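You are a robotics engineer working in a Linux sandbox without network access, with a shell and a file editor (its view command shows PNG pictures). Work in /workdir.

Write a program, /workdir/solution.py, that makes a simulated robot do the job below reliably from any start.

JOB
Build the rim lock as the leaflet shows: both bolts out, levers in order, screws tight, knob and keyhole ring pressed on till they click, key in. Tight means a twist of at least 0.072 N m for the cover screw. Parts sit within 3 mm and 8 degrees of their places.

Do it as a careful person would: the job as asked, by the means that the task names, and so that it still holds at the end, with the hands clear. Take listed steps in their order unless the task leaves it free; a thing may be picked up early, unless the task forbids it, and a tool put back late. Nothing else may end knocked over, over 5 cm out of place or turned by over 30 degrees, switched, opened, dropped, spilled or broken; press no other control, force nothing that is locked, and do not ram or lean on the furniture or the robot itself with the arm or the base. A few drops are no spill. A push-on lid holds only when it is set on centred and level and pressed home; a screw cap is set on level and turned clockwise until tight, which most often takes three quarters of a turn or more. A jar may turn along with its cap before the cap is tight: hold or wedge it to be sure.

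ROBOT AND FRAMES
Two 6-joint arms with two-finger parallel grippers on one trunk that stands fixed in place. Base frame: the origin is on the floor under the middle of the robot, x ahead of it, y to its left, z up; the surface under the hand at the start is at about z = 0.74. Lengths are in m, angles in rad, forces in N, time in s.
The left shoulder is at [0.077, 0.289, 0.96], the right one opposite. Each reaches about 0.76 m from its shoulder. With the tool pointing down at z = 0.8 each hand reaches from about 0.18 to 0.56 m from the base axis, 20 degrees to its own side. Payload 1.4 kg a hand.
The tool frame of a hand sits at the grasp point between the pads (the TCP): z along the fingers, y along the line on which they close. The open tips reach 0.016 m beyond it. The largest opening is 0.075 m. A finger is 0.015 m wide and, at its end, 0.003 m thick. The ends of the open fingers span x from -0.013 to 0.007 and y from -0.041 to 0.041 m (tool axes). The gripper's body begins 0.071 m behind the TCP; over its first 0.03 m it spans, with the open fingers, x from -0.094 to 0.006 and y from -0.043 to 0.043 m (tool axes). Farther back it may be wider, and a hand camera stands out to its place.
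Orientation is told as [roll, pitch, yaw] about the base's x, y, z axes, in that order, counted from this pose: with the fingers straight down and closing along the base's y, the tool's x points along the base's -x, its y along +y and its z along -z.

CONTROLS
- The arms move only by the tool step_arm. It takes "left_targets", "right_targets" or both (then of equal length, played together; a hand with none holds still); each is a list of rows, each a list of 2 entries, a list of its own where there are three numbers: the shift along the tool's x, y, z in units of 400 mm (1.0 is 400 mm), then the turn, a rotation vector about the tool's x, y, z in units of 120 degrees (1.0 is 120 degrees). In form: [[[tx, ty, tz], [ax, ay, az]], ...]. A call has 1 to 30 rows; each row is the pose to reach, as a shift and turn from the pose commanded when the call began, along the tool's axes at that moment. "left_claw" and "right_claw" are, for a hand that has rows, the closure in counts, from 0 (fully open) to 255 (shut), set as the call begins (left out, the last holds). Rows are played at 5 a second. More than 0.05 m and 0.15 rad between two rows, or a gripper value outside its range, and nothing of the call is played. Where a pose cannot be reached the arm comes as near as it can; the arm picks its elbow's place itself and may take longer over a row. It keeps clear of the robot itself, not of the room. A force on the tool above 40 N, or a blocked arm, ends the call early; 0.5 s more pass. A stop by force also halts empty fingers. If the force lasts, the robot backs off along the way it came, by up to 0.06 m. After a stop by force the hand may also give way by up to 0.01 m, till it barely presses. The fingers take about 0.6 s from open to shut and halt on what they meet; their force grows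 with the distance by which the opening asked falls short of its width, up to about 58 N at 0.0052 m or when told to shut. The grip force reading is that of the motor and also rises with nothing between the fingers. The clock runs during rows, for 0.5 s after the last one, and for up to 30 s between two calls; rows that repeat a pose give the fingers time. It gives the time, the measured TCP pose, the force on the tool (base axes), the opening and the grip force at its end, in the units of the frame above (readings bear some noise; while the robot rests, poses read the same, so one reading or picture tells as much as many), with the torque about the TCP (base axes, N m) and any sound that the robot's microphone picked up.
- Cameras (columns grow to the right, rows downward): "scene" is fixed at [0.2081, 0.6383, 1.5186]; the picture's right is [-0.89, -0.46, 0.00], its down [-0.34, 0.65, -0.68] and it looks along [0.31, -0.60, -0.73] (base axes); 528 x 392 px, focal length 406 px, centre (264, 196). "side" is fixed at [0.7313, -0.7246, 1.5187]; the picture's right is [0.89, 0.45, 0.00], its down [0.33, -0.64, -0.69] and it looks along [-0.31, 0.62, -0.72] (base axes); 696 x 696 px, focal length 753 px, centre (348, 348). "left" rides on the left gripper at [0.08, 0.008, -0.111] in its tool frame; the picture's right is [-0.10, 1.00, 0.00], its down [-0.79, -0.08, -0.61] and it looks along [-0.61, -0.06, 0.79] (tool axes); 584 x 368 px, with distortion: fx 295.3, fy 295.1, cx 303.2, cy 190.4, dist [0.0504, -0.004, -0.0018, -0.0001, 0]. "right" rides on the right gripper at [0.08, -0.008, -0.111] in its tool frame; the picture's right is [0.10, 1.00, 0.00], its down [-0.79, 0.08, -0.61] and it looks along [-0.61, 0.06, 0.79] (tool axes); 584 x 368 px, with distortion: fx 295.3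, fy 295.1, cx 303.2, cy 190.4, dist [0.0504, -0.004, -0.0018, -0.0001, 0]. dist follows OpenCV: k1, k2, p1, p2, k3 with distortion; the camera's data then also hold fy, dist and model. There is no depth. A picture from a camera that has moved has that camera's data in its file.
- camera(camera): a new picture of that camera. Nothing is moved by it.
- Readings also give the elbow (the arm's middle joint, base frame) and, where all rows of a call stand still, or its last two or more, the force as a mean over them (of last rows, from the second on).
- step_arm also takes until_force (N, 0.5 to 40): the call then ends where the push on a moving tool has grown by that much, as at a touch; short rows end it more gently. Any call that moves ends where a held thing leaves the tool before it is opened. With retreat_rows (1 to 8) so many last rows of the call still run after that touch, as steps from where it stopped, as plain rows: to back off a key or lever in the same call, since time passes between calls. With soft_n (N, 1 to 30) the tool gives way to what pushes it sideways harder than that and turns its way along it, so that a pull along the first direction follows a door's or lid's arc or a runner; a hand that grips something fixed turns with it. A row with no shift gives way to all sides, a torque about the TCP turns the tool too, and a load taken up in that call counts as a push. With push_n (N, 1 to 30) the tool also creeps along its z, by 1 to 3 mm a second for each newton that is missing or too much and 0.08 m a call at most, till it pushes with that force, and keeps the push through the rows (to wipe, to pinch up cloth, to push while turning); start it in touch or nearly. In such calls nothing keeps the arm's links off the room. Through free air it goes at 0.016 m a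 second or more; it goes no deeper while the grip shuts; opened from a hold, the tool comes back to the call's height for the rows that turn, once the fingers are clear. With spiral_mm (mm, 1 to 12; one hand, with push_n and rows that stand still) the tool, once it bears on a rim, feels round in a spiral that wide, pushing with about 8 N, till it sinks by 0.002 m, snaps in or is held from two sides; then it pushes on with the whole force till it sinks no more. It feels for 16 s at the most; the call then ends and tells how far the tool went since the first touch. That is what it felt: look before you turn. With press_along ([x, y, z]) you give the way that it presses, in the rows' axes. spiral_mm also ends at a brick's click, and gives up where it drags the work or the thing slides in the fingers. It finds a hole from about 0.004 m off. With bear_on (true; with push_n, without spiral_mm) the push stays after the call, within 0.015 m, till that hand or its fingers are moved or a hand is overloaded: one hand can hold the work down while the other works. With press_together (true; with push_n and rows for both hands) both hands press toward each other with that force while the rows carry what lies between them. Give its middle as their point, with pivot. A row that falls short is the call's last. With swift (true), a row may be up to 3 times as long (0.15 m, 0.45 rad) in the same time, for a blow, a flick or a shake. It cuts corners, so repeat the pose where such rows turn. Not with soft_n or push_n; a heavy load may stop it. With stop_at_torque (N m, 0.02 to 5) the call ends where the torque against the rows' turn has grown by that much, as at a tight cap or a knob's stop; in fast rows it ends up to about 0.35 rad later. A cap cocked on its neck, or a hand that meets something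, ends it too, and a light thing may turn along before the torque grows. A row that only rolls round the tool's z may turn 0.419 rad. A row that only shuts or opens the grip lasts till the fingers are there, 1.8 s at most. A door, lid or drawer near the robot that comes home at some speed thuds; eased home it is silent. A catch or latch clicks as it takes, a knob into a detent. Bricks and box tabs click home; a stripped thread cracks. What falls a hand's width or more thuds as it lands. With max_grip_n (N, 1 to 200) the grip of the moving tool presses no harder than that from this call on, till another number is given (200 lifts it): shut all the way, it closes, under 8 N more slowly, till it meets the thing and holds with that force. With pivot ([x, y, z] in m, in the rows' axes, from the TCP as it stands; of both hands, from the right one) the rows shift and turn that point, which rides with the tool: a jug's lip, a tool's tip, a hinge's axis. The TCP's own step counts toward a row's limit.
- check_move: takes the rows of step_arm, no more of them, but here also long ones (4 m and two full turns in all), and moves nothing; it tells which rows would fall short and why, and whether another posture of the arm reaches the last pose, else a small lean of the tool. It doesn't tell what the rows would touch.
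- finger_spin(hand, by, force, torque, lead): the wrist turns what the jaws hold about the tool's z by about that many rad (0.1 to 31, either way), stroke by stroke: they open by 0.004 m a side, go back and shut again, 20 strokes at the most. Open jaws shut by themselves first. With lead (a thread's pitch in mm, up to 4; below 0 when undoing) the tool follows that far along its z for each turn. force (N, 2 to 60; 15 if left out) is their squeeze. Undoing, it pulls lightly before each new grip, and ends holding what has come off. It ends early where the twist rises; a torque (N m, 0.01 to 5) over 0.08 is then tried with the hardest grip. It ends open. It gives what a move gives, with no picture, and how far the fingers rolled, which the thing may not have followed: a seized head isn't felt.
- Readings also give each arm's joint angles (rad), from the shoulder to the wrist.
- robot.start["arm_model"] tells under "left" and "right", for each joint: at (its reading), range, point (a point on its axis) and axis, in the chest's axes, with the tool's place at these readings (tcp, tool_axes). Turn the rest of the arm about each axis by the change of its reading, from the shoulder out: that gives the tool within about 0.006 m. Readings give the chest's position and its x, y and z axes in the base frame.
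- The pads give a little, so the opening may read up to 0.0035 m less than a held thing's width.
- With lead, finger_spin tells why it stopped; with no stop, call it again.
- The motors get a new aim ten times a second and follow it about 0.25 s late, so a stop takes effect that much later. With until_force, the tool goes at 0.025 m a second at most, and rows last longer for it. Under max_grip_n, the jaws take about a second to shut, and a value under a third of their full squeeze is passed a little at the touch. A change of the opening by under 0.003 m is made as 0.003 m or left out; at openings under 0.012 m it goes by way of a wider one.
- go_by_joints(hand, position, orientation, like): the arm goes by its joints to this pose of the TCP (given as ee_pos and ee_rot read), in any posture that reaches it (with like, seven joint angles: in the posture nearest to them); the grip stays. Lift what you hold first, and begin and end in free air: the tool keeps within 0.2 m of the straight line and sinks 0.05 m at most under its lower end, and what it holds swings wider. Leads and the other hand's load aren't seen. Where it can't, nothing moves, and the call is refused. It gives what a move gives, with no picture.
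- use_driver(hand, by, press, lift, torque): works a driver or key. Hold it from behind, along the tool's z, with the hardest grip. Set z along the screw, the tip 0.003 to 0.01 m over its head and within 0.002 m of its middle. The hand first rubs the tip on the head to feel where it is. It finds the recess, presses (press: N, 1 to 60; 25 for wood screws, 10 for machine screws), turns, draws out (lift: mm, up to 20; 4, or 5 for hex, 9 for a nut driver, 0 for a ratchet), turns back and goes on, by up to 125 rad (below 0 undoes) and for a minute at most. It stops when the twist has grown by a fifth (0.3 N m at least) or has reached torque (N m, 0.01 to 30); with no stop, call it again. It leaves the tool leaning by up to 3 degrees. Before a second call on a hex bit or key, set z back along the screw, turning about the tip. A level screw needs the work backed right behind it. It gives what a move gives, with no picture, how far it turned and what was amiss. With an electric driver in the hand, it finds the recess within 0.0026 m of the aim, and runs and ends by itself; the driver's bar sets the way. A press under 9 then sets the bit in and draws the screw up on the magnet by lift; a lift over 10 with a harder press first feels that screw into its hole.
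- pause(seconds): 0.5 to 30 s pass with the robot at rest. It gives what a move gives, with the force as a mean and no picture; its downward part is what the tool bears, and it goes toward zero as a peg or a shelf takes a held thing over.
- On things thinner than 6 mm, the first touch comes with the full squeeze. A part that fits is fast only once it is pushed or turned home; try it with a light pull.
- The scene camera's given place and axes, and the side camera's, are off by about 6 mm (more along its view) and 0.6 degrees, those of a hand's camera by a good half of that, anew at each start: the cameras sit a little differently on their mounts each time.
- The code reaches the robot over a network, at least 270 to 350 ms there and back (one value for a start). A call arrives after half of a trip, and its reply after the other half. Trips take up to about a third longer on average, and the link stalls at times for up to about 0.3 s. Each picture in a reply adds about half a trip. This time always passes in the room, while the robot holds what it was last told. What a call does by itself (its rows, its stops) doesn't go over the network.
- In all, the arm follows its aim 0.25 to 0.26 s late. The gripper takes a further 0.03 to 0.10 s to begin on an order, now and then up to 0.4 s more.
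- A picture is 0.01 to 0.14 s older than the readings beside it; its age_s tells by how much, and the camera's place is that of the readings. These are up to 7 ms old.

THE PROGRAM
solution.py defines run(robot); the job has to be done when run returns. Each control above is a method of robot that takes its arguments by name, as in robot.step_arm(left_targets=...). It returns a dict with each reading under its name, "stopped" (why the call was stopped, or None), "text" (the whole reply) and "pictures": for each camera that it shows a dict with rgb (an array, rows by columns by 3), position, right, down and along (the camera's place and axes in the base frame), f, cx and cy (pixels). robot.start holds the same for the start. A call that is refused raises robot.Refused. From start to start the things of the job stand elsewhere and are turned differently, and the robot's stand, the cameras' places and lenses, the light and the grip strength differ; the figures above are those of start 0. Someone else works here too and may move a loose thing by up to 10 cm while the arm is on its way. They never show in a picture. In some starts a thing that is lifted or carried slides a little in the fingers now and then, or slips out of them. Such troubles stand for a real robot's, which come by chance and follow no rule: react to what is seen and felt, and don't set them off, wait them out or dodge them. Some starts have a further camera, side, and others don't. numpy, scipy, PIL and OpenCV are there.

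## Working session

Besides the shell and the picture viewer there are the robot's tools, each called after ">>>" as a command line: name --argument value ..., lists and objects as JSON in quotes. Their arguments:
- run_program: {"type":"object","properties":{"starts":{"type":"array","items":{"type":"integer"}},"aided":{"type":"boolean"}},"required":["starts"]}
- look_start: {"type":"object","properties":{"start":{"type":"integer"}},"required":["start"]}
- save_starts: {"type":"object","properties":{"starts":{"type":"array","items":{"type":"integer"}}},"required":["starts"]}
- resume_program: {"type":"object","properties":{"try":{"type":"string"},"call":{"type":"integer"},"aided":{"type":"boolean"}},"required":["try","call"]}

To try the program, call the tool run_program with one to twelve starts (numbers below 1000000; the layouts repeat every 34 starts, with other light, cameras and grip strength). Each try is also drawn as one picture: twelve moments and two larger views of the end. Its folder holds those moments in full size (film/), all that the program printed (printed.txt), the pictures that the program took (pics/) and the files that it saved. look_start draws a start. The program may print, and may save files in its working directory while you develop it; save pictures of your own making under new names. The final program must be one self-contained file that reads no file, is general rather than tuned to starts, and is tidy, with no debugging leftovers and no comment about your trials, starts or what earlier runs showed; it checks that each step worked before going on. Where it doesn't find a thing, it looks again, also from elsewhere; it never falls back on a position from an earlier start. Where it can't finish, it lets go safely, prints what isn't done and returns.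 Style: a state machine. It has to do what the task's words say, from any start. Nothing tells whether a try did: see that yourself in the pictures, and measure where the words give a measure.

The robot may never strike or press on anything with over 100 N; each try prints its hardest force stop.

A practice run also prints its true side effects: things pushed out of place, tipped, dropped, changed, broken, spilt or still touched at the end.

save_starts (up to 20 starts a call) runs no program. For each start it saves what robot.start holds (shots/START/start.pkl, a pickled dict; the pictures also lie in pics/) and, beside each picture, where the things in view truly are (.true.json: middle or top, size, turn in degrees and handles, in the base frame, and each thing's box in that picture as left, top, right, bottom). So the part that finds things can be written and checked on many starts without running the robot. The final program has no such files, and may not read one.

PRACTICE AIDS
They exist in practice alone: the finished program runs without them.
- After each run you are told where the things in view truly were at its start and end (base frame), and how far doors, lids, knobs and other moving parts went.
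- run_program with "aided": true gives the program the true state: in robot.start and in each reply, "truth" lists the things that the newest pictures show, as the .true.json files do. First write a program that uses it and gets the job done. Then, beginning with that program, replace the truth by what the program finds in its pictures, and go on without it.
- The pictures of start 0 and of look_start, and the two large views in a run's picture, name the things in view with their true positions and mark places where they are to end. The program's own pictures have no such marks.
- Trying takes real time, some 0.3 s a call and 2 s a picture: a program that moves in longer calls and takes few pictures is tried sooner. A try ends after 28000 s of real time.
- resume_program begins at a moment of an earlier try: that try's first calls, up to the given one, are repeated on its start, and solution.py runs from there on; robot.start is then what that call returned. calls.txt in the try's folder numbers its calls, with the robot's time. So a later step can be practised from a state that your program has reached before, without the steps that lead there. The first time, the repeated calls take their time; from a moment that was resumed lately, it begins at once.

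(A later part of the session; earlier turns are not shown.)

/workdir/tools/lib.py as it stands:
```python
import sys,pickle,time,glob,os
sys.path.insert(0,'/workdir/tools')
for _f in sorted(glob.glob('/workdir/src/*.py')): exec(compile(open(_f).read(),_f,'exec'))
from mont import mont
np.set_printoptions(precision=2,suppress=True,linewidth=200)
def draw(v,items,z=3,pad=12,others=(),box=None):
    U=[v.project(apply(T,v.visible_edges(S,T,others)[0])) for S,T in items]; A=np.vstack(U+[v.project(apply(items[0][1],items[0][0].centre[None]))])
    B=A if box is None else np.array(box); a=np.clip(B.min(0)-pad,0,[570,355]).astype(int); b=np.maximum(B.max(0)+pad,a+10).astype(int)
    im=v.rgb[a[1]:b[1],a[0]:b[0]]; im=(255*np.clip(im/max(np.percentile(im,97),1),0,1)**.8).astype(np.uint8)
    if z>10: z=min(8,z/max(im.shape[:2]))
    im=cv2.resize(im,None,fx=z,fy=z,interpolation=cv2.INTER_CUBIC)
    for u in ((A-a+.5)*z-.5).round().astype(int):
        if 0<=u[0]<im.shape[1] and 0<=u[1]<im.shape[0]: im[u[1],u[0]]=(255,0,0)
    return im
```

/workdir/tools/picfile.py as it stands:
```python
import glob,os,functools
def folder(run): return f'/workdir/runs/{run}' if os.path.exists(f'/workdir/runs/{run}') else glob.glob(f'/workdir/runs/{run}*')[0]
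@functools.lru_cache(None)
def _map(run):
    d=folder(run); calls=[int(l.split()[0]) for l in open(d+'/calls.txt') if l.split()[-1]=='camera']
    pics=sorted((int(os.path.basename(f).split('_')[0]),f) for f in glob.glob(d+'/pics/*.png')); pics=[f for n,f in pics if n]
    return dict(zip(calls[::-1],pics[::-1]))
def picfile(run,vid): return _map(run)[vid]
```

View /tmp/a.png

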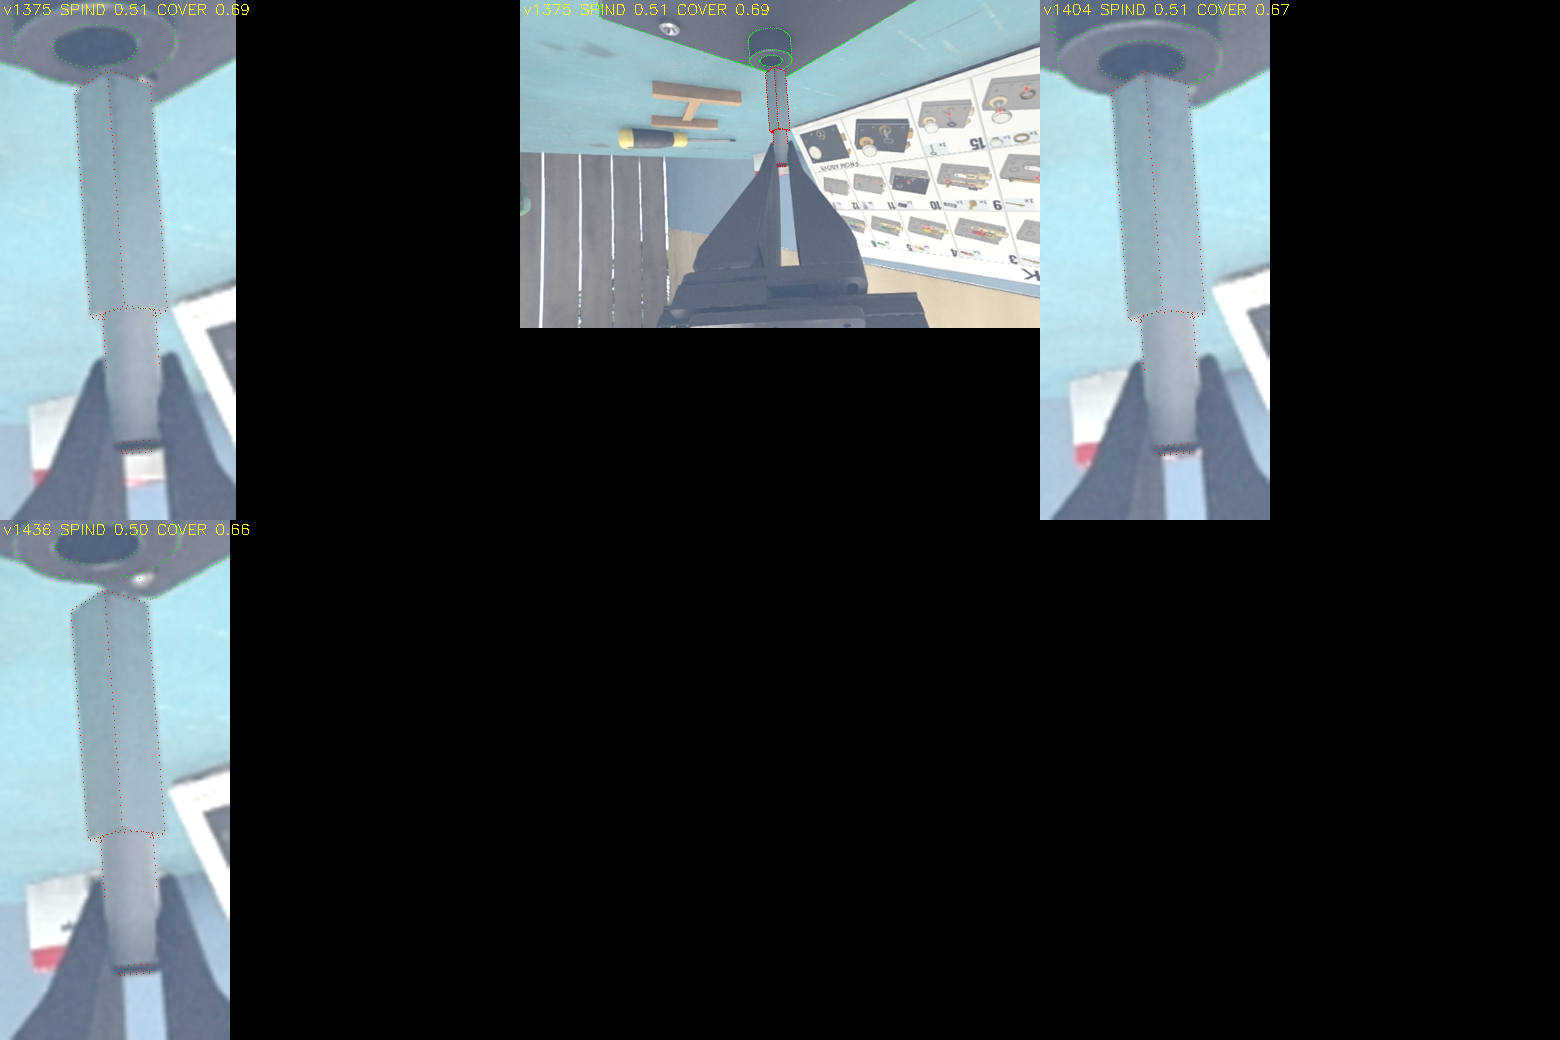

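```bash
cd /workdir && for s in 104 105 109 110 113; do echo "--- $s"; grep "SETBACK" runs/036_start$s/log.txt | cut -c1-150; done; sed -n 1,14p runs/036_start104/log.txt | cut -c1-260
```

```text
--- 104
   9   17.0 SETBACK survey None Setback('the right hand fell short of a pose')
 142  391.4 SETBACK set_down deadbolt Setback('stopped in row 11 (right hand): the held thing left the tool; the commanded pose is now the measured on
 473 1182.9 SETBACK pick latch Setback('stopped in row 5 (right hand): the held thing left the tool; the commanded pose is now the measured one')
 670 1635.2 SETBACK fit spring Setback('something is in the way of the right hand')
 696 1694.6 SETBACK pick spring Setback('the fingers missed the spring')
 828 1993.1 SETBACK fit spring Setback('the spring would not go in')
 851 2040.3 SETBACK pick spring Setback('the fingers missed the spring')
 975 2321.6 SETBACK pick first screw Setback('the fingers missed the first screw')
1184 2873.5 SETBACK pick second screw Setback('the second screw is not where it was')
1216 2956.1 SETBACK pick second screw Setback('the second screw is not where it was')
1260 3056.3 SETBACK fit second screw Setback('something is in the way of the right hand')
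1288 3113.4 SETBACK pick second screw Setback('the fingers missed the second screw')
1314 3178.4 SETBACK pick second screw Setback('something is in the way of the right hand')
1335 3228.2 SETBACK pick second screw Setback('the second screw is not where it was')
--- 105
 364  849.5 SETBACK fit green lever Setback('the green lever would not go in')
 437 1007.7 SETBACK pick blue lever Setback('something is in the way of the right hand')
 474 1112.8 SETBACK pick blue lever Setback('the fingers missed the blue lever')
 609 1402.3 SETBACK fit blue lever Setback('the blue lever would not go in')
 804 1823.3 SETBACK fit white lever Setback('the white lever would not go in')
 903 2025.7 SETBACK pick follower Setback('the follower is not where it was')
 938 2110.0 SETBACK pick follower Setback('the follower is not in the fingers as it should be')
 963 2180.9 SETBACK pick follower Setback('the follower is not where it was')
 997 2270.7 SETBACK pick follower Setback('the fingers missed the follower')
1019 2325.0 SETBACK pick follower Setback('the follower is not where it was')
1052 2404.6 SETBACK pick follower Setback('the fingers missed the follower')
--- 109
 177  461.1 SETBACK pick red lever Setback('stopped in row 6 (right hand): the held thing left the tool; the commanded pose is now the measured one')
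 749 1815.7 SETBACK choose spring Setback('no hand can get at the spring')
 849 2102.3 SETBACK pick spring Setback('the spring is not where it was')
 875 2188.9 SETBACK pick spring Setback('the spring is not where it was')
1036 2611.3 SETBACK pick spring Setback('the fingers missed the spring')
1064 2691.2 SETBACK pick spring Setback('something is in the way of the right hand')
1099 2781.5 SETBACK pick spring Setback('something is in the way of the right hand')
--- 110
 324  783.4 SETBACK fit yellow lever Setback('the yellow lever would not go in')
 461 1085.8 SETBACK check green lever Setback('the green lever is not seen in its place')
 603 1456.1 SETBACK find green lever Setback('the green lever was not found')
 665 1598.7 SETBACK check blue lever Setback('the blue lever is not seen in its place')
 809 1951.0 SETBACK pick blue lever Setback('the blue lever is not where it was')
 834 2018.0 SETBACK pick blue lever Setback('the blue lever is not where it was')
 974 2381.6 SETBACK pick blue lever Setback('the blue lever is not where it was')
 997 2443.1 SETBACK pick blue lever Setback('the blue lever is not where it was')
1150 2852.6 SETBACK pick blue lever Setback('the blue lever is not where it was')
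--- 113
 273  653.8 SETBACK fit red lever Setback('the red lever would not go in')
 296  708.1 SETBACK pick red lever Setback('the red lever is not where it was')
 360  860.4 SETBACK pick yellow lever Setback('the yellow lever is not where it was')
 613 1480.9 SETBACK fit yellow lever Setback('the yellow lever would not go in')
1029 2346.8 SETBACK fit spring Setback('the spring would not go in')
1189 2691.3 SETBACK screw_down first screw Setback('the first screw is not in its hole')
1223 2777.8 SETBACK pick first screw Setback('something is in the way of the left hand')
1260 2881.3 SETBACK pick first screw Setback('the fingers missed the first screw')
1298 2980.4 SETBACK pick first screw Setback('the fingers missed the first screw')
1335 3074.8 SETBACK pick first screw Setback('the fingers missed the first screw')
1376 3181.0 SETBACK pick first screw Setback('the fingers missed the first screw')
   0    0.0 == survey None (real 1 s, cpu 2 s)
   3    6.8     travel right 6.8 s [0.2 0.2 -0.5][-0.1 0.3 0.1] droop 
   6   11.8     travel left 5.0 s [-0.5 1.3 0.2][-0.0 0.1 -0.3] droop 
   9   17.0    <step_arm {}> right hand out of reach, approached as far as the arm can: row 6 (row 6: the arm would meet the robot's body; short by 0.008 m and 0.017 rad) {}
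   9   17.0 SETBACK survey None Setback('the right hand fell short of a pose')
   9   17.0 == recover None (real 20 s, cpu 4 s)
  11   19.9     opening right 79.0 -> 75.0 tool went [0.0 0.0 0.0]
  12   21.6 == survey None (real 24 s, cpu 4 s)
  15   26.5     travel right 4.9 s [-1.9 1.5 0.0][0.3 0.1 0.1] droop 
  18   33.5     travel right 4.9 s [-0.2 -1.3 1.0][0.2 -0.1 -0.2] droop 
  21   39.4     travel right 4.5 s [-0.8 0.8 1.6][-0.1 -0.0 0.3] droop 
  24   47.9     travel right 7.1 s [0.3 -1.1 -2.4][0.0 0.3 -0.2] droop 
  27   52.4     travel right 3.1 s [-0.0 0.6 0.5][-0.1 -0.1 -0.0] droop 
  30   57.4     travel right 3.6 s [0.2 -0.9 -2.8][0.5 0.2 -0.0] droop 
```

```bash
cd /workdir && awk '$1>=628 && $1<=700' runs/036_start104/log.txt | cut -c1-200 | grep -v "hop \|opening" | head -70
```

```text
 628 1543.2      sink from [0.1 0.0 4.5] to [0.1 0.0 4.7] in 1 False
 633 1555.4     FEEL spring False calls 24 [-0.2 0.3 4.8][-0.7 -0.6 0.0]
 636 1558.7    track v[636] SPRING score 0.54 moved [-0.7 2.0 0.5][1.5 0.4 -2.5]
 636 1558.7    track v[636] CASE score 0.63 moved [1.3 -0.4 -0.0][0.2 0.1 0.0]
 637 1561.7     settled in 1 [1.5 -0.3 0.6][0.3 -0.1 0.2]
 639 1563.2    track v[639] SPRING score 0.50 moved [-2.1 2.2 5.4][0.3 -0.1 -1.8]
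 639 1563.2    track v[639] CASE score 0.62 moved [1.0 -0.5 -0.2][0.3 0.0 -0.0]
 643 1570.2      sink from [0.0 2.9 17.9] to [-3.0 3.9 12.6] in 3 False
 663 1622.4     FEEL spring False calls 23 [0.7 -5.2 17.3][0.6 1.4 -2.4]
 666 1625.6    track v[666] SPRING score 0.57 moved [0.3 3.4 6.0][2.5 0.6 -2.8]
 666 1625.6    track v[666] CASE score 0.62 moved [1.3 -0.2 0.2][0.4 0.3 -0.0]
 670 1635.2 SETBACK fit spring Setback('something is in the way of the right hand')
 670 1635.2 == recover spring (real 3717 s, cpu 273 s)
 671 1637.2 == put_back spring (real 3725 s, cpu 273 s)
 671 1637.2 == set_down spring (real 3726 s, cpu 274 s)
 674 1654.4     travel right 17.2 s [1.7 -0.2 1.0][0.3 -0.2 -0.4] droop [0.5 0.0 0.4 -1.8 0.0 0.0]
 676 1655.9    track v[676] SPRING score 0.18 moved [0.4 2.6 -2.3][1.1 0.4 0.7]
 677 1659.0     settled in 1 [0.3 -0.8 -0.1][0.1 0.1 0.1]
 679 1661.8      sink from [0.3 -0.8 5.9] to [0.8 -0.6 1.0] in 2 True
 684 1669.3    track v[684] SPRING score 0.20 moved [-2.1 6.8 3.6][1.2 0.3 15.4]
 684 1669.3 == choose spring (real 3772 s, cpu 274 s)
 684 1669.3    plan right cost 1.3 width 12 at [324.0 -210.4 760.2] tilt 1° direct
 684 1669.3 == pick spring (real 3773 s, cpu 274 s)
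 686 1676.3     travel right 3.6 s [-0.4 -0.2 -0.9][-0.4 0.1 0.1] droop 
 688 1677.8    track v[688] SPRING score 0.22 moved [0.7 1.4 0.2][-1.8 -0.4 -1.7]
 690 1682.7     settled in 1 [0.6 -0.2 0.4][0.2 0.2 -0.2]
 692 1684.3    track v[692] SPRING score 0.21 moved [0.3 -0.8 -0.1][0.0 0.0 -0.1]
 693 1687.1     settled in 1 [-0.0 0.2 0.0][0.2 0.2 0.2]
 694 1689.2     landed in 2 [-0.6 -0.5 -0.3][0.1 0.3 0.2]
 696 1694.6 SETBACK pick spring Setback('the fingers missed the spring')
 696 1694.6 == recover spring (real 3795 s, cpu 275 s)
 699 1699.7 == find spring (real 3800 s, cpu 275 s)
```

```bash
cd /workdir && cat tools/ev.py; ls runs/036_start104; tail -30 runs/036_start104/printed.txt | cut -c1-200
```

```text
from lib import *
from picfile import picfile
def folder(run): return f'/workdir/runs/{run}' if os.path.exists(f'/workdir/runs/{run}') else glob.glob(f'/workdir/runs/{run}*')[0]
class Lazy(View):
    def __init__(s,r,run):
        s.file=picfile(r['origin'] or run,r['vid']); s._rgb=None; View.__init__(s,r['picture'],r['camera'])
        s.side,s.opening,s.mount,s.reading,s.vid=r['side'],r['opening'],r['mount'],r['reading'],r['vid']; s.shapes=hand_shapes(s.opening); s.hand=[(a,inv(s.mount)@w) for a,w in s.shapes]; s.tool=s.camera@inv(s.mount)
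    @property
    def rgb(s):
        if s._rgb is None: s._rgb=cv2.imread(s.file)[:,:,::-1].copy()
        return s._rgb
    @rgb.setter
    def rgb(s,v): pass
def events(run,more=None):
    f=open(folder(run)+'/events.pkl','rb'); V={}; F=[]
    while True:
        try: e=pickle.load(f)
        except Exception: break
        if e[0]=='view': V[e[1]['vid']]=Lazy(e[1],run)
        elif e[0]=='fit':
            _,kind,ids,sh,others,guess,found,score,call=e; G=globals(); o=R(); o.kind,o.views,o.name,o.shape,o.guess,o.found,o.score,o.call=kind,[V[i] for i in ids],sh,G.get(sh),guess,found,score,call
            o.others=[(G[s],w) for s,w in others if s]; F.append(o)
        elif more is not None: more.append((e,dict(V)))
    return V,F
class R: pass
def show(run,picks,size=520,cols=3,guess=False):
    """picks: list of 'vid' or 'vid:SHAPE' (crop round that shape); all fits of the view are drawn"""
    V,F=events(run); ims=[]; labels=[]
    for p in picks:
        vid,*rest=str(p).split(':'); v=V[int(vid)]; fs=[f for f in F if v.vid in [u.vid for u in f.views]]
        items=[(f.shape,f.guess if guess else f.found) for f in fs]; box=None; pad=12
        if rest and rest[0]=='all': box=[(0,0),(583,367)]
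        elif rest and rest[0][0].isdigit(): b=list(map(int,rest[0].split(','))); box=[b[:2],b[2:]]; pad=0
        elif rest:
            f=next(f for f in fs if f.name==rest[0]); box=v.project(apply(f.found,f.shape.skin)); box=np.clip(box,0,[583,367]); pad=22
        U=[(w:=next(u for u in f.views if u.vid==v.vid)).project(apply(T,w.visible_edges(f.shape,T,f.others)[0])) for f,(S,T) in zip(fs,items)]
        B=np.vstack(U) if box is None else np.array(box); 
        if not len(B): B=np.array([(0,0),(583,367)])
        a=np.clip(B.min(0)-pad,0,[570,355]).astype(int); b=np.maximum(B.max(0)+pad,a+10).astype(int)
        im=v.rgb[a[1]:b[1],a[0]:b[0]]; im=(255*np.clip(im/max(np.percentile(im,97),1),0,1)**.7).astype(np.uint8); z=size/max(im.shape[:2])
        im=cv2.resize(im,None,fx=z,fy=z,interpolation=cv2.INTER_CUBIC)
        for A,c in zip(U,[(255,0,0),(0,255,0),(0,255,255),(255,0,255),(255,255,0)]*3):
            for u in ((A-a+.5)*z-.5).round().astype(int):
                if 0<=u[0]<im.shape[1] and 0<=u[1]<im.shape[0]: im[u[1],u[0]]=c
        ims.append(im); labels.append('v%s '%vid+' '.join('%s %.2f'%(f.name[:5],f.score) for f in fs))
    mont(ims,cols,labels=labels)
if __name__=='__main__':
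    a=sys.argv[2:]; kw={k:int(v) for k,v in (x.split('=') for x in a if '=' in x)}
    show(sys.argv[1],[x for x in a if '=' not in x],**kw)
calls.txt
clutter.pkl
events.pkl
film
film.png
log.txt
pics
printed.txt
snap
solution.py
survey: the right hand fell short of a pose
set_down: stopped in row 11 (right hand): the held thing left the tool; the commanded pose is now the measured one
pick: stopped in row 5 (right hand): the held thing left the tool; the commanded pose is now the measured one
fit: something is in the way of the right hand
pick: the fingers missed the spring
solution.py:2762: RuntimeWarning: invalid value encountered in arccos
  p = job.plan; tilt = lambda T: '%.0f°' % np.degrees(np.arccos(-T[2, 2]))
fit: the spring would not go in
pick: the fingers missed the spring
pick: the fingers missed the first screw
pick: the second screw is not where it was
pick: the second screw is not where it was
fit: something is in the way of the right hand
pick: the fingers missed the second screw
pick: something is in the way of the right hand
pick: the second screw is not where it was
calls 1335 sim 3228 real 7055 fitted 11
```

```bash
cd /workdir && export OMP_NUM_THREADS=1 && awk '$1>=575 && $1<=634' runs/036_start104/log.txt | cut -c1-150 | grep -v "opening" | head -70; rm -f /tmp/a.png;  timeout 200 python3 tools/ev.py 036_start104 636:220,60,400,230 639:220,60,400,230 666:220,60,400,230 676:220,60,400,230 684:220,30,420,230 692:220,60,400,230
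```

```text
 576 1424.3    track v[576] CASE score 0.60 moved [0.6 0.3 -0.0][-0.1 -0.1 -0.0]
 577 1429.6     travel right 5.3 s [0.5 -1.2 0.8][0.3 0.1 -0.4] droop 
 579 1431.2    track v[579] CASE score 0.62 moved [0.4 0.9 0.3][0.0 -0.0 0.1]
 579 1431.2    track v[576, 579] FOLLOWER score 0.72 moved [0.6 0.0 0.1][1.0 -1.3 0.9]
 579 1431.2    CONVINCING follower score 0.72 agreement 0.88
 579 1431.2 == accept follower (real 3139 s, cpu 270 s)
 579 1431.2 == next_part follower (real 3139 s, cpu 270 s)
 579 1431.2 == examine spring (real 3139 s, cpu 270 s)
 580 1435.5     travel right 4.3 s [1.8 0.5 -0.1][-0.2 -0.0 0.2] droop 
 582 1437.1    track v[582] SPRING score 0.24 moved [0.7 0.6 -0.0][0.0 0.0 0.5]
 582 1437.1 == choose spring (real 3144 s, cpu 270 s)
 582 1437.1    plan right cost 1.9 width 12 at [249.2 -124.0 746.0] tilt 15° direct
 582 1437.1 == pick spring (real 3145 s, cpu 271 s)
 586 1456.4     travel right 15.9 s [-0.7 -0.3 -0.4][-0.1 -0.0 0.3] droop 
 588 1457.9    track v[588] SPRING score 0.18 moved [0.2 -0.4 -0.1][-0.0 -0.0 2.2]
 590 1463.1     settled in 1 [0.1 -0.1 0.9][0.1 -0.2 -0.0]
 592 1464.6    track v[592] SPRING score 0.23 moved [0.1 0.3 -0.1][0.0 0.0 1.5]
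 594 1469.7     settled in 2 [0.2 -0.5 0.4][0.0 0.1 -0.0]
 595 1471.7     landed in 3 [-0.1 -1.3 -0.3][-0.1 0.2 0.1]
 599 1478.5    track v[599] SPRING score 0.30 moved [3.4 0.5 -5.6][-4.1 -10.2 -5.9]
 602 1483.2    track v[602] SPRING score 0.27 moved [-1.2 -1.4 1.5][0.2 0.6 -1.3]
 602 1483.2 == fit spring (real 3189 s, cpu 271 s)
 603 1490.1     travel right 6.9 s [-1.1 1.3 1.1][-0.4 -0.1 0.3] droop [-1.3 0.0 0.0 -3.8 0.0 0.2]
 605 1491.6    track v[605] SPRING score 0.46 moved [-0.1 1.0 0.4][1.8 0.2 0.3]
 605 1491.6    track v[605] CASE score 0.63 moved [1.0 -0.4 -0.1][0.1 -0.1 0.1]
 606 1495.0     settled in 1 [1.5 -0.2 0.6][0.3 -0.2 0.0]
 608 1496.6    track v[608] SPRING score 0.54 moved [-2.0 3.7 5.3][-0.3 0.0 -0.4]
 608 1496.6    track v[608] CASE score 0.62 moved [0.9 -0.6 -0.1][0.2 -0.1 0.0]
 612 1504.3      sink from [-0.4 0.5 14.6] to [-0.6 1.3 4.3] in 3 False
 613 1506.8       hop [0.6 -1.3 0.0] went [-0.0 -0.6 0.1] at [-0.6 0.8 4.4]
 614 1509.3       hop [0.9 -1.0 0.0] went [0.2 -0.1 0.3] at [-0.5 0.7 4.7]
 615 1511.8       hop [0.7 -0.9 0.0] went [-0.1 -0.1 -0.1] at [-0.6 0.6 4.6]
 616 1514.5       hop [0.8 -1.1 0.0] went [0.9 -0.4 1.2] at [0.3 0.3 5.8]
 617 1516.9       hop [-0.3 -1.0 0.0] went [-0.1 -0.1 -0.2] at [0.2 0.2 5.6]
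 618 1519.4       hop [-0.2 -1.2 0.0] went [-0.3 -0.1 -0.3] at [-0.1 0.1 5.3]
 619 1522.1       hop [0.1 -1.1 0.0] went [0.2 -0.1 0.2] at [0.1 0.0 5.5]
 620 1524.5       hop [-0.1 -1.3 0.0] went [0.1 -0.2 -0.0] at [0.2 -0.1 5.5]
 621 1527.0       hop [-0.7 -1.1 0.0] went [-0.1 -0.4 -0.0] at [0.1 -0.5 5.5]
 622 1529.5       hop [-1.1 -0.5 0.0] went [-2.7 -2.0 1.9] at [-2.6 -2.5 7.5]
 623 1531.9       hop [1.6 1.5 0.0] went [0.1 -3.1 0.0] at [-2.6 -5.7 7.4]
 624 1534.3       hop [0.8 2.4 0.0] went [0.7 -0.1 -0.1] at [-2.0 -5.9 7.3]
 625 1536.8       hop [0.5 2.5 0.0] went [-0.3 1.0 -0.2] at [-2.3 -4.9 7.1]
 626 1539.5       hop [0.8 2.4 0.0] went [0.1 2.1 0.0] at [-2.3 -2.9 7.1]
 627 1541.9       hop [1.3 1.9 0.0] went [2.4 2.8 -2.7] at [0.1 0.0 4.5]
 628 1543.2      sink from [0.1 0.0 4.5] to [0.1 0.0 4.7] in 1 False
 629 1545.6       hop [-1.1 -1.0 0.0] went [-0.0 -0.1 -0.0] at [0.2 -0.1 4.7]
 630 1548.0       hop [-1.2 -0.9 0.0] went [-0.3 0.3 -0.0] at [-0.1 0.2 4.7]
 631 1550.5       hop [-0.9 -1.2 0.0] went [-0.2 -0.0 -0.1] at [-0.2 0.2 4.5]
 632 1552.9       hop [-0.8 -1.2 0.0] went [0.0 -0.1 0.1] at [-0.1 0.1 4.6]
 633 1555.4       hop [-0.9 -1.3 0.0] went [-0.2 0.2 0.2] at [-0.2 0.3 4.8]
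 633 1555.4     FEEL spring False calls 24 [-0.2 0.3 4.8][-0.7 -0.6 0.0]
```

View /tmp/a.png

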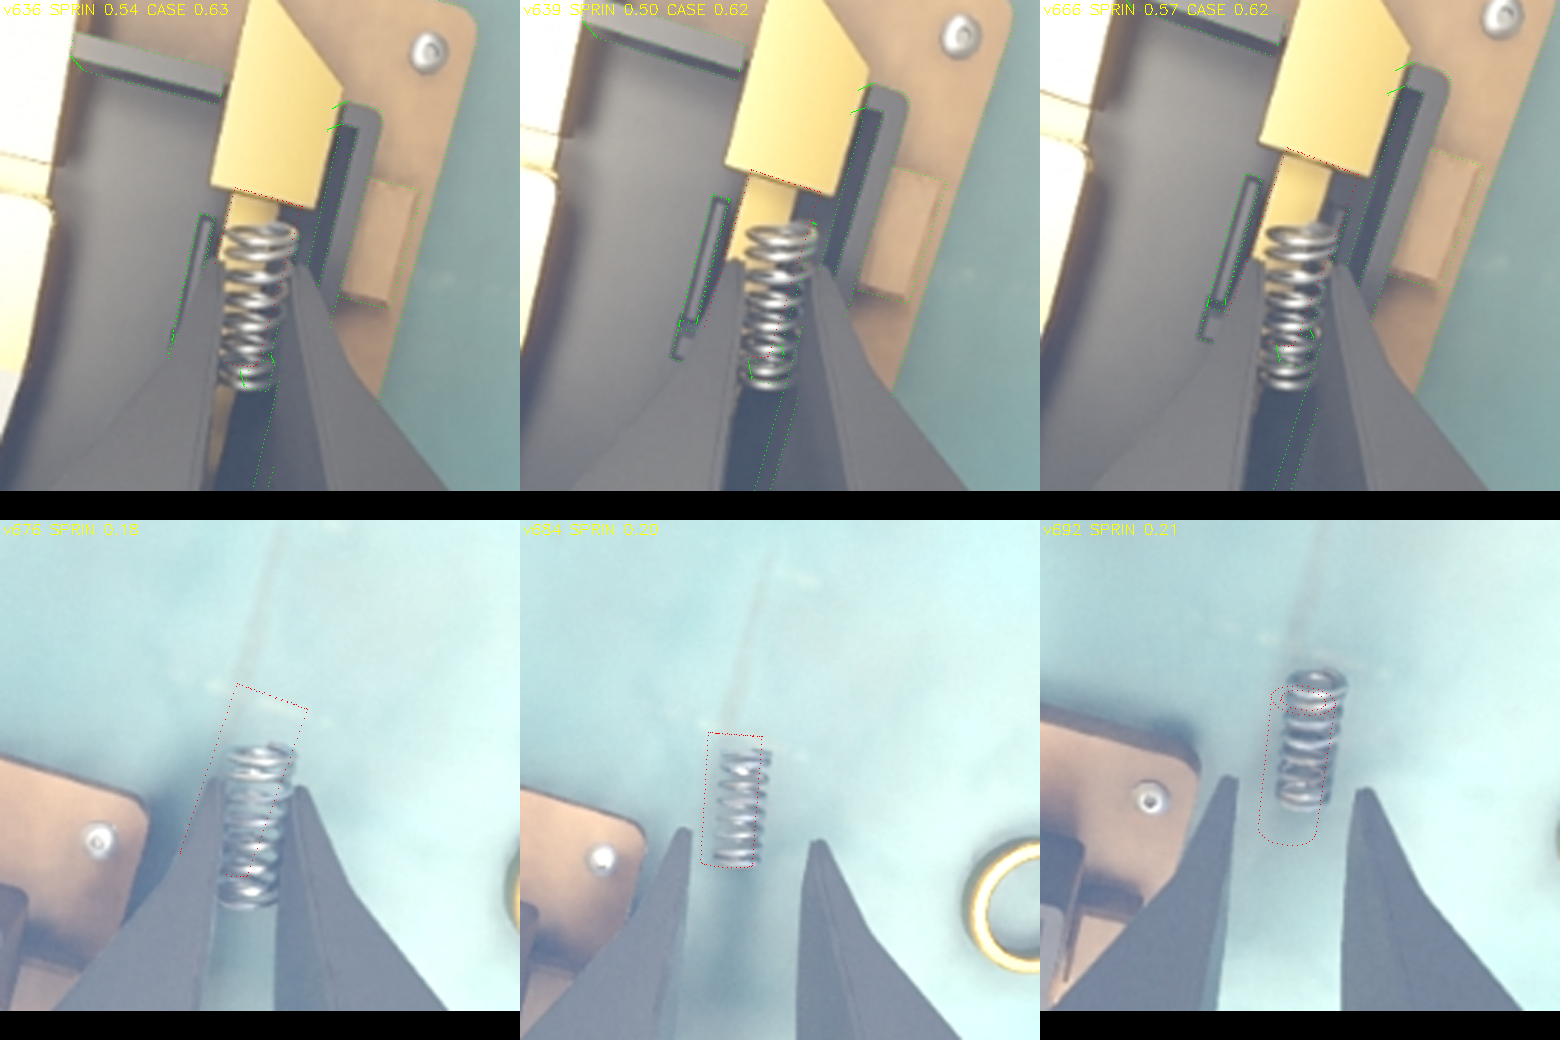

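```bash
cd /workdir && cat src/b_shape.py src/d_view.py src/d_wfit.py
```

```text
# ---------------------------------------------------------------- solid shapes

def arc(x, y, radius, start=0, end=360):
    count = max(3, int(abs(end - start) / 15) + 1)
    angles = np.radians(np.linspace(start, end, count))
    points = np.c_[x + radius * np.cos(angles), y + radius * np.sin(angles)]
    return [tuple(p) for p in (points[:-1] if abs(end - start) == 360 else points)]


def rect(x0, x1, y0, y1, radius=0.0):
    if not radius:
        return [(x0, y0), (x1, y0), (x1, y1), (x0, y1)]
    r = radius
    return (arc(x0 + r, y0 + r, r, 180, 270) + arc(x1 - r, y0 + r, r, 270, 360)
            + arc(x1 - r, y1 - r, r, 0, 90) + arc(x0 + r, y1 - r, r, 90, 180))


def encloses(loop, u, v):
    inside = np.zeros(np.broadcast(u, v).shape, bool)
    for (u0, v0), (u1, v1) in zip(loop, np.roll(loop, -1, 0)):
        if v0 != v1:
            inside ^= ((v0 > v) != (v1 > v)) & (u < u0 + (v - v0) * (u1 - u0) / (v1 - v0))
    return inside


def sides(loop):
    """Yields each side of a loop with its outward normal and that of the side before."""
    ends = np.roll(loop, -1, 0)
    normals = unit((ends - loop)[:, ::-1] * (1, -1))
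    return zip(loop, ends, normals, np.roll(normals, 1, 0))


def between(a, b, spacing=1.0):
    count = max(1, round(np.linalg.norm(b - a) / spacing))
    return a + (b - a) * ((np.arange(count) + 0.5) / count)[:, None]


def crease(a, b, normal, other):
    """Rows of point, tangent and the normals of the two faces that meet there."""
    a, b = np.asarray(a, float), np.asarray(b, float)
    return [np.r_[p, unit(b - a), normal, other] for p in between(a, b)]


class Prism:
    """An outline (anticlockwise) with holes, drawn out along z."""

    def __init__(self, outline, z0, z1, holes=()):
        self.loops = [np.array(outline, float)] + [np.array(h, float)[::-1] for h in holes]
        self.low = np.r_[self.loops[0].min(0), z0]
        self.high = np.r_[self.loops[0].max(0), z1]

    def contains(self, x, y, z):
        inside = np.logical_xor.reduce([encloses(loop, x, y) for loop in self.loops])
        return inside & (z > self.low[2]) & (z < self.high[2])

    def corners(self):
        return np.array([(*p, z) for p in self.loops[0] for z in (self.low[2], self.high[2])])

    def creases(self):
        z0, z1 = self.low[2], self.high[2]
        rows = []
        for a, b, normal, before in itertools.chain(*map(sides, self.loops)):
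            rows += crease([*a, z1], [*b, z1], [*normal, 0], Z)
            rows += crease([*a, z0], [*b, z0], [*normal, 0], -Z)
            if normal @ before < 0.8:
                rows += crease([*a, z0], [*a, z1], [*normal, 0], [*before, 0])
        return rows

    def horizon(self, eye):
        return np.zeros((0, 9))


class Lathe:
    """A profile of (radius, z), anticlockwise, swept round an upright axis."""

    def __init__(self, profile, x=0.0, y=0.0):
        self.profile = np.array(profile, float)
        self.centre = np.array([x, y, 0.0])
        radius = self.profile[:, 0].max()
        self.low = self.centre + (-radius, -radius, self.profile[:, 1].min())
        self.high = self.centre + (radius, radius, self.profile[:, 1].max())
        self.skin = np.array([[*p, *normal] for a, b, normal, _ in sides(self.profile)
                              for p in between(a, b) if abs(normal[0]) > 0.05 and p[0] > 0])

    def contains(self, x, y, z):
        return encloses(self.profile, np.hypot(x - self.centre[0], y - self.centre[1]) + 1e-6, z)

    def corners(self):
        return np.array([(*p, z) for radius, z in self.profile for p in arc(*self.centre[:2], radius)])

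    def creases(self):
        rows = []
        for (radius, z), _, normal, before in sides(self.profile):
            if radius > 0 and normal @ before < 0.85:
                for a in np.linspace(0, 2 * np.pi, int(6.3 * radius) + 1, endpoint=False):
                    out = np.array([np.cos(a), np.sin(a), 0])
                    rows.append(np.r_[self.centre + out * radius + Z * z, -out[1], out[0], 0,
                                      out * normal[0] + Z * normal[1], out * before[0] + Z * before[1]])
        return rows

    def horizon(self, eye):
        """Rows of point, tangent and normal where the surface turns away from the eye."""
        eye = eye - self.centre
        radius, z, n_out, n_up = self.skin.T
        cosine = (radius * n_out + (z - eye[2]) * n_up) / (n_out * (np.hypot(*eye[:2]) + 1e-6))
        keep = np.tile(np.abs(cosine) < 1, 2)
        swing = np.arccos(np.clip(cosine, -1, 1))
        a = (np.arctan2(eye[1], eye[0]) + np.r_[swing, -swing])[keep]
        radius, z, n_out, n_up = np.tile(self.skin, (2, 1))[keep].T[..., None]
        out = np.c_[np.cos(a), np.sin(a), 0 * a]
        points, normals = out * radius + Z * z, out * n_out + Z * n_up
        return np.c_[points + self.centre, unit(np.cross(normals, points - eye)), normals]


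class Wire:
    """A round wire along a line of closely spaced points."""

    def __init__(self, points, radius):
        self.points, self.radius = np.array(points), radius
        self.low, self.high = self.points.min(0) - radius, self.points.max(0) + radius

    def contains(self, x, y, z):
        return np.any([(x - a) ** 2 + (y - b) ** 2 + (z - c) ** 2 < self.radius ** 2
                       for a, b, c in self.points], axis=0)

    def corners(self):
        return self.points

    def creases(self):
        return []

    def horizon(self, eye):
        along = unit(np.gradient(self.points, axis=0))
        normals = unit(np.cross(along, eye - self.points))
        return np.vstack([np.c_[self.points + s * self.radius * normals, along, s * normals] for s in (1, -1)])


class Hull:
    """The convex hull of some points."""

    def __init__(self, points):
        self.hull = ConvexHull(points)
        self.low, self.high = self.hull.min_bound, self.hull.max_bound

    def contains(self, x, y, z):
        return np.all([a * x + b * y + c * z + d < 0 for a, b, c, d in self.hull.equations], axis=0)

    def corners(self):
        return self.hull.points

    def creases(self):
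        rows, hull = [], self.hull
        for i, neighbours in enumerate(hull.neighbors):
            for k, j in enumerate(neighbours):
                if i < j and hull.equations[i, :3] @ hull.equations[j, :3] < 0.85:
                    a, b = hull.points[np.delete(hull.simplices[i], k)]
                    rows += crease(a, b, hull.equations[i, :3], hull.equations[j, :3])
        return rows

    def horizon(self, eye):
        return np.zeros((0, 9))


def box(x0, x1, y0, y1, z0, z1):
    return Prism(rect(x0, x1, y0, y1), z0, z1)


def post(x, y, radius, z0, z1, bore=0.0, chamfer=0.0):
    top = [(radius, z1 - chamfer), (radius - chamfer, z1)] if chamfer else [(radius, z1)]
    return Lathe([(bore, z0), (radius, z0), *top, (bore, z1)], x, y)


class Shape:
    """A union of solids: its edges for the cameras, its voxels for hiding and clearance."""
    VOXEL = 0.5
    REACH = 12

    def __init__(self, *solids):
        self.solids = solids
        self.low = np.min([s.low for s in solids], axis=0)
        self.high = np.max([s.high for s in solids], axis=0)
        self.centre = (self.low + self.high) / 2
        self.radius = np.linalg.norm(self.high - self.centre)
        self.origin = np.floor(self.low) - 1
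        self.voxels = np.zeros((np.ceil(self.high + 1 - self.origin) / self.VOXEL).astype(int), bool)
        for solid in solids:
            first, last = (((v - self.origin) / self.VOXEL).astype(int) for v in (solid.low, solid.high))
            block = tuple(slice(a, b + 1) for a, b in zip(first, last))
            self.voxels[block] |= solid.contains(*[o + (i + 0.5) * self.VOXEL
                                                   for o, i in zip(self.origin, np.ogrid[block])])
        self.creases = self._outer_creases()
        self.corners = [solid.corners() for solid in solids]
        coarse = np.pad(self.voxels[::2, ::2, ::2], self.REACH)
        self.gaps = (ndimage.distance_transform_edt(~coarse) - 0.5).astype(np.float16)
        self.skin = np.argwhere(coarse & ~ndimage.binary_erosion(coarse)) - self.REACH + 0.25 + self.origin
        self.area = len(self.skin)
        self.skin = self.skin[np.random.default_rng(0).permutation(self.area)[:600]]

    def some(self, count):
        """Points spread over the surface."""
        return self.skin[:count]

    def _outer_creases(self):
        """Keeps the ridges and furrows of the union and drops the seams between solids."""
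        rows = np.array([row for solid in self.solids for row in solid.creases()]).reshape(-1, 12)
        points, a, b = rows[:, :3], rows[:, 6:9], rows[:, 9:]
        across, out = unit(a - b), unit(a + b)
        filled = [np.any([s.contains(*(points + 0.2 * d).T) for s in self.solids], axis=0)
                  for d in (out, across, -across)]
        ridge = ~filled[0] & ~filled[1] & ~filled[2]
        furrow_a, furrow_b = filled[0] & ~filled[1] & filled[2], filled[0] & filled[1] & ~filled[2]
        rows[furrow_a, 9:] *= -1
        rows[furrow_b, 6:9] *= -1
        return rows[ridge | furrow_a | furrow_b]

    def edges(self, eye):
        """Rows of point, tangent and outward direction of the edges that face the eye."""
        c = self.creases
        sight = unit(eye - c[:, :3])
        facing = np.maximum((c[:, 6:9] * sight).sum(1), (c[:, 9:] * sight).sum(1)) > 0.03
        c = c[facing]
        return np.vstack([np.c_[c[:, :6], unit(c[:, 6:9] + c[:, 9:])]] + [s.horizon(eye) for s in self.solids])

    def hides(self, points, eye):
        """Tells which of the points the shape hides from the eye."""
        sight = unit(eye - points) + 1e-9
        spans = (np.array([self.low, self.high])[:, None] - points) / sight
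        enter, leave = np.maximum(spans.min(0).max(1), 0.5), spans.max(0).min(1)
        hidden = enter < leave
        if hidden.any():
            steps = np.arange(0, (leave - enter)[hidden].max(), 0.8)
            depth = np.minimum(enter[hidden, None] + steps, leave[hidden, None])
            cells = (points[hidden, None] - self.origin + sight[hidden, None] * depth[..., None]) / self.VOXEL
            hidden[hidden] = self.voxels[tuple(cells.astype(np.int32).T)].any(0)
        return hidden

    def gap(self, points):
        """Distance of each point from the shape, cut off at REACH."""
        cells = np.rint(points - self.origin + self.REACH - 0.25).astype(int)
        near = ((cells >= 0) & (cells < self.gaps.shape)).all(-1)
        gaps = np.full(near.shape, float(self.REACH))
        gaps[near] = np.minimum(self.gaps[tuple(cells[near].T)], self.REACH)
        return gaps


class Sketch:
    """Lines that are always in plain sight."""

    def __init__(self, *lines):
        self.rows = np.array([np.r_[p, unit(b - a), 0, 0, 0] for line in map(np.array, lines)
                              for a, b in zip(line, line[1:]) for p in between(a, b, 0.7)])

    def edges(self, eye):
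        return self.rows

    def hides(self, points, eye):
        return np.zeros(len(points), bool)


def gaps(points, things):
    """The least distance of each point from some things, each given as a shape and its pose."""
    least = np.full(points.shape[:-1], float(Shape.REACH))
    low, high = (extreme(points.reshape(-1, 3), axis=0, initial=start) for extreme, start in ((np.min, 1e4), (np.max, -1e4)))
    for shape, where in things:
        middle, radius = apply(where, shape.centre), shape.radius + Shape.REACH
        if np.linalg.norm(middle - np.clip(middle, low, high)) < radius:
            near = ((points - middle) ** 2).sum(-1) < radius ** 2
            least[near] = np.minimum(least[near], shape.gap(apply(inv(where), points[near])))
    return least


# ---------------------------------------------------------------- pictures and edge fitting

def sample(image, uv):
    """Bilinear samples of an image at an array of pixel positions."""
    count = uv[..., 0].size
    grid = np.zeros((count // 1024 + 1, 1024, 2), np.float32)
    grid.reshape(-1, 2)[:count] = uv.reshape(-1, 2)
    values = cv2.remap(image, grid, None, cv2.INTER_LINEAR, borderMode=cv2.BORDER_REPLICATE)
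    return values.reshape(-1, *image.shape[2:])[:count].reshape(uv.shape[:-1] + image.shape[2:])


class View:
    """One picture of a hand camera, with the camera's pose and the hand's own shapes in its frame."""
    COLOURS = np.array([[0.3, 0.55, 0.15], [0.6, -0.6, 0.0], [0.4, 0.4, -0.8]], np.float32)

    def __init__(self, picture, camera=None):
        self.picture, self.rgb = picture, picture["rgb"]
        self.focal = np.array([picture["f"], picture["fy"]])
        self.middle = np.array([picture["cx"], picture["cy"]]) - 0.5
        self.distortion = np.array(picture["dist"])
        self.camera = camera
        self.hand = []
        self.materials = None
        self.scene = {}

    @property
    def eye(self):
        return self.camera[:3, 3]

    def project(self, points):
        """Pixel positions; points out of sight land far outside the picture."""
        local = (points - self.eye) @ self.camera[:3, :3]
        xy = local[..., :2] / np.maximum(local[..., 2:], 1e-3)
        xy = np.clip(xy, -2, 2)
        x, y = xy[..., 0], xy[..., 1]
        k1, k2, p1, p2 = self.distortion[:4]
        r = x * x + y * y
        skew = np.stack([2 * p1 * x * y + p2 * (r + 2 * x * x), p1 * (r + 2 * y * y) + 2 * p2 * x * y], -1)
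        return (xy * (1 + k1 * r + k2 * r * r)[..., None] + skew) * self.focal + self.middle

    def ground(self, height):
        """The point of a level plane that each pixel shows."""
        uv = np.dstack(np.meshgrid(*map(np.arange, self.rgb.shape[1::-1])))
        xy = cv2.undistortPoints(((uv - self.middle) / self.focal).reshape(-1, 1, 2), np.eye(3), self.distortion)
        rays = np.dstack([xy.reshape(uv.shape), np.ones(uv.shape[:2])]) @ self.camera[:3, :3].T
        return self.eye + rays * (height - self.eye[2]) / np.minimum(rays[..., 2:], -0.05)

    def keep(self, things):
        """Makes it a picture to compare later ones with, by noting where the things now are."""
        self.scene = {thing: thing.where for thing in things}
        return self

    def shows(self, uv, margin=3):
        return ((uv > margin) & (uv < np.array(self.rgb.shape[1::-1]) - 1 - margin)).all(-1)

    def tints(self, blur):
        """Log of brightness, of green over red and of blue over green at each pixel."""
        r, g, b = np.moveaxis(np.log(cv2.GaussianBlur(self.rgb.astype(np.float32), (0, 0), blur) + 8), -1, 0)
        return np.dstack([(r + g + b) / 3, g - r, b - g])

    def slopes(self, cue, coarse):
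        """Gradients as a tensor per pixel, scaled so that the picture's grain is about 1.

        The cue "shade" takes brightness and colour, "tint" only the table's green, which
        passes over the highlights on steel.
        """
        if coarse:
            tensor = self.slopes(cue, False)
            return cv2.GaussianBlur(tensor / (1 + (tensor[..., :1] + tensor[..., 2:]) / 30), (0, 0), 1.0)
        if cue == "shade":
            image = cv2.GaussianBlur(self.rgb.astype(np.float32), (0, 0), 0.7) @ self.COLOURS.T
            least = 0.004 * cv2.GaussianBlur(image[..., 0], (0, 0), 4)[..., None] + 0.1
        else:
            image, least = self.tints(0.9)[..., 1:] * np.float32([1, 0]), 0.002
        gx, gy = (cv2.Scharr(image, cv2.CV_32F, *d) / 32 for d in ((1, 0), (0, 1)))
        scale = np.hypot(1.5 * np.median(np.abs(gx[:150:2, ::2]), axis=(0, 1)), least).astype(np.float32) * 1.7
        gx, gy = gx / scale, gy / scale
        return np.dstack([np.einsum("ijk,ijk->ij", a, b) for a, b in ((gx, gx), (gx, gy), (gy, gy))])

    def contrast(self, uv, normals, cue, coarse=False):
        """Strength of the edge that runs across each normal, less that of one along it."""
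        xx, xy, yy = np.moveaxis(sample(self.slopes(cue, coarse), uv), -1, 0)
        u, v = np.moveaxis(normals.astype(np.float32), -1, 0)
        across = np.maximum(xx * (u * u) + xy * (2 * u * v) + yy * (v * v), 0)
        return np.maximum(np.sqrt(across) - np.sqrt(np.maximum(xx + yy - across, 0)), 0)

    def hand_shapes(self):
        return [(shape, self.camera @ where) for shape, where in self.hand]

    def sees(self, points, things=()):
        """Tells which points lie in the picture, hidden neither by the hand nor by the things."""
        seen = self.shows(self.project(points))
        for shape, where in [*self.hand_shapes(), *things]:
            back = inv(where)
            seen[seen] = ~shape.hides(apply(back, points[seen]), apply(back, self.eye))
        return seen

    def visible_edges(self, shape, where, others=(), most=10000):
        """Points and tangents, in the shape's frame, of its edges that this picture shows."""
        rows = shape.edges(apply(inv(where), self.eye))
        rows = rows[::len(rows) // most + 1]
        probes = apply(where, rows[:, :3] + 0.5 * rows[:, 6:])
        rows = rows[self.sees(probes, [(shape, where), *others]) & (probes[:, 2] > TABLE - 3)]
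        return rows[:, :3], rows[:, 3:6]

    def outline(self, points, tangents):
        """Pixel positions, unit normals and lengths in pixels of edge pieces."""
        uv = self.project(points)
        along = self.project(points + tangents) - uv
        return uv, unit(along[..., ::-1] * (1, -1)), np.linalg.norm(along, axis=-1)

    def edge_offsets(self, uv, normals, spread, cue):
        """How far along each normal the picture's nearest edge lies, and how far to trust it."""
        steps = np.arange(-np.ceil(2.5 * spread + 1), np.ceil(2.5 * spread + 1) + 0.1, 0.5)
        across = normals[:, None]
        line, along = uv[:, None] + across * steps[:, None], across[..., ::-1] * (1, -1)
        profile = sum(self.contrast(line + s * along, across, cue) for s in (-1, 0, 1)) / 3
        before, here, after = profile[:, :-4], profile[:, 2:-2], profile[:, 4:]
        peak = (here >= profile[:, 1:-3]) & (here > profile[:, 3:-1]) & (here > np.maximum(before, after))
        offsets = steps[2:-2] + 0.5 * (after - before) / np.maximum(2 * here - before - after, 1e-6)
        votes = peak * np.sqrt(here) * here ** 2 / (here ** 2 + 6) * np.exp(-0.5 * (offsets / spread) ** 2)
        return (votes * np.where(peak, offsets, 0)).sum(1) / (votes.sum(1) + 1e-9), votes.sum(1) / (votes.sum(1) + 0.7)



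def twist_about(frame, twist):
    """The motion, in the base frame, of a twist given in the axes of `frame`."""
    return frame @ pose(twist[:3], rot(twist[3:])) @ inv(frame)


def pixel_motion(view, points, frame):
    """How the points' pixels move with each of the six parts of a twist."""
    axes = frame[:3, :3].T
    moves = [*axes, *np.cross(axes[:, None], points - frame[:3, 3])]
    uv = view.project(points)
    return np.stack([(view.project(points + 1e-3 * move) - uv) * 1e3 for move in moves], -1)


class Match:
    """Lays a shape's edges over those in some pictures."""

    def __init__(self, views, shape, others=(), cue="shade"):
        self.views, self.shape, self.others, self.cue = views, shape, others, cue
        self.covariance = None

    def _edges(self, where, most):
        """For each picture, up to `most` of the visible edge pieces in the shape's own frame."""
        for view in self.views:
            points, tangents = view.visible_edges(self.shape, where, self.others, most)
            if len(points) > 5:
                yield view, points, tangents

    def search(self, guess, frame, *ranges):
        """The best of the poses on a grid of twists (six ranges, in mm and degrees) about `frame`."""
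        twists = np.array(list(itertools.product(*ranges))) * sigmas(1, 1)
        total = -1e-4 * np.linalg.norm(twists, axis=1)
        for view, points, tangents in self._edges(guess, 500):
            points, tangents = apply(guess, points), tangents @ guess[:3, :3].T
            uv, normals, lengths = view.outline(points, tangents)
            motion = pixel_motion(view, points, frame).reshape(-1, 6)
            for chunk in np.array_split(np.arange(len(twists)), len(twists) // 2000 + 1):
                moved = uv + (twists[chunk] @ motion.T).reshape(len(chunk), -1, 2)
                contrast = view.contrast(moved, normals, self.cue, coarse=True)
                total[chunk] += (contrast / (contrast + 2)) @ np.minimum(lengths, 1.5)
        return twist_about(frame, twists[total.argmax()]) @ guess

    def refine(self, guess, frame, doubt, spreads=(2.5, 1.5, 1, 0.7, 0.7)):
        """Least-squares pose near the guess; `doubt` holds the guess's spread in the axes of `frame`."""
        twist, where = np.zeros(6), guess
        for step, spread in enumerate(spreads):
            if step in (0, len(spreads) - 2):
                edges = list(self._edges(where, 2500))
            normal, pull = np.diag(doubt ** -2.0), -twist / doubt ** 2
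            for view, points, tangents in edges:
                points = apply(where, points)
                uv, normals, lengths = view.outline(points, tangents @ where[:3, :3].T)
                offsets, trust = view.edge_offsets(uv, normals, spread, self.cue)
                rows = np.einsum("nik,ni->nk", pixel_motion(view, points, frame), normals)
                weights = trust * np.minimum(lengths, 1.5) / (2 + spread ** 2)
                normal += (rows.T * weights) @ rows
                pull += rows.T @ (weights * offsets)
            twist += np.linalg.solve(normal, pull * (1.5 if step < len(spreads) - 1 else 1))
            where = twist_about(frame, twist) @ guess
        axes = np.kron(np.eye(2), frame[:3, :3])
        self.covariance = axes @ np.linalg.inv(normal) @ axes.T
        return where

    def score(self, where):
        """The share, from 0 to 1, of the shape's visible edges that the pictures bear out."""
        found, expected = 0.0, 15.0
        for view, points, tangents in self._edges(where, 1500):
            uv, normals, lengths = view.outline(apply(where, points), tangents @ where[:3, :3].T)
            found += view.edge_offsets(uv, normals, 0.7, self.cue)[1] @ np.minimum(lengths, 1.5)
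            expected += np.minimum(lengths, 1.5).sum()
        return found / expected
```

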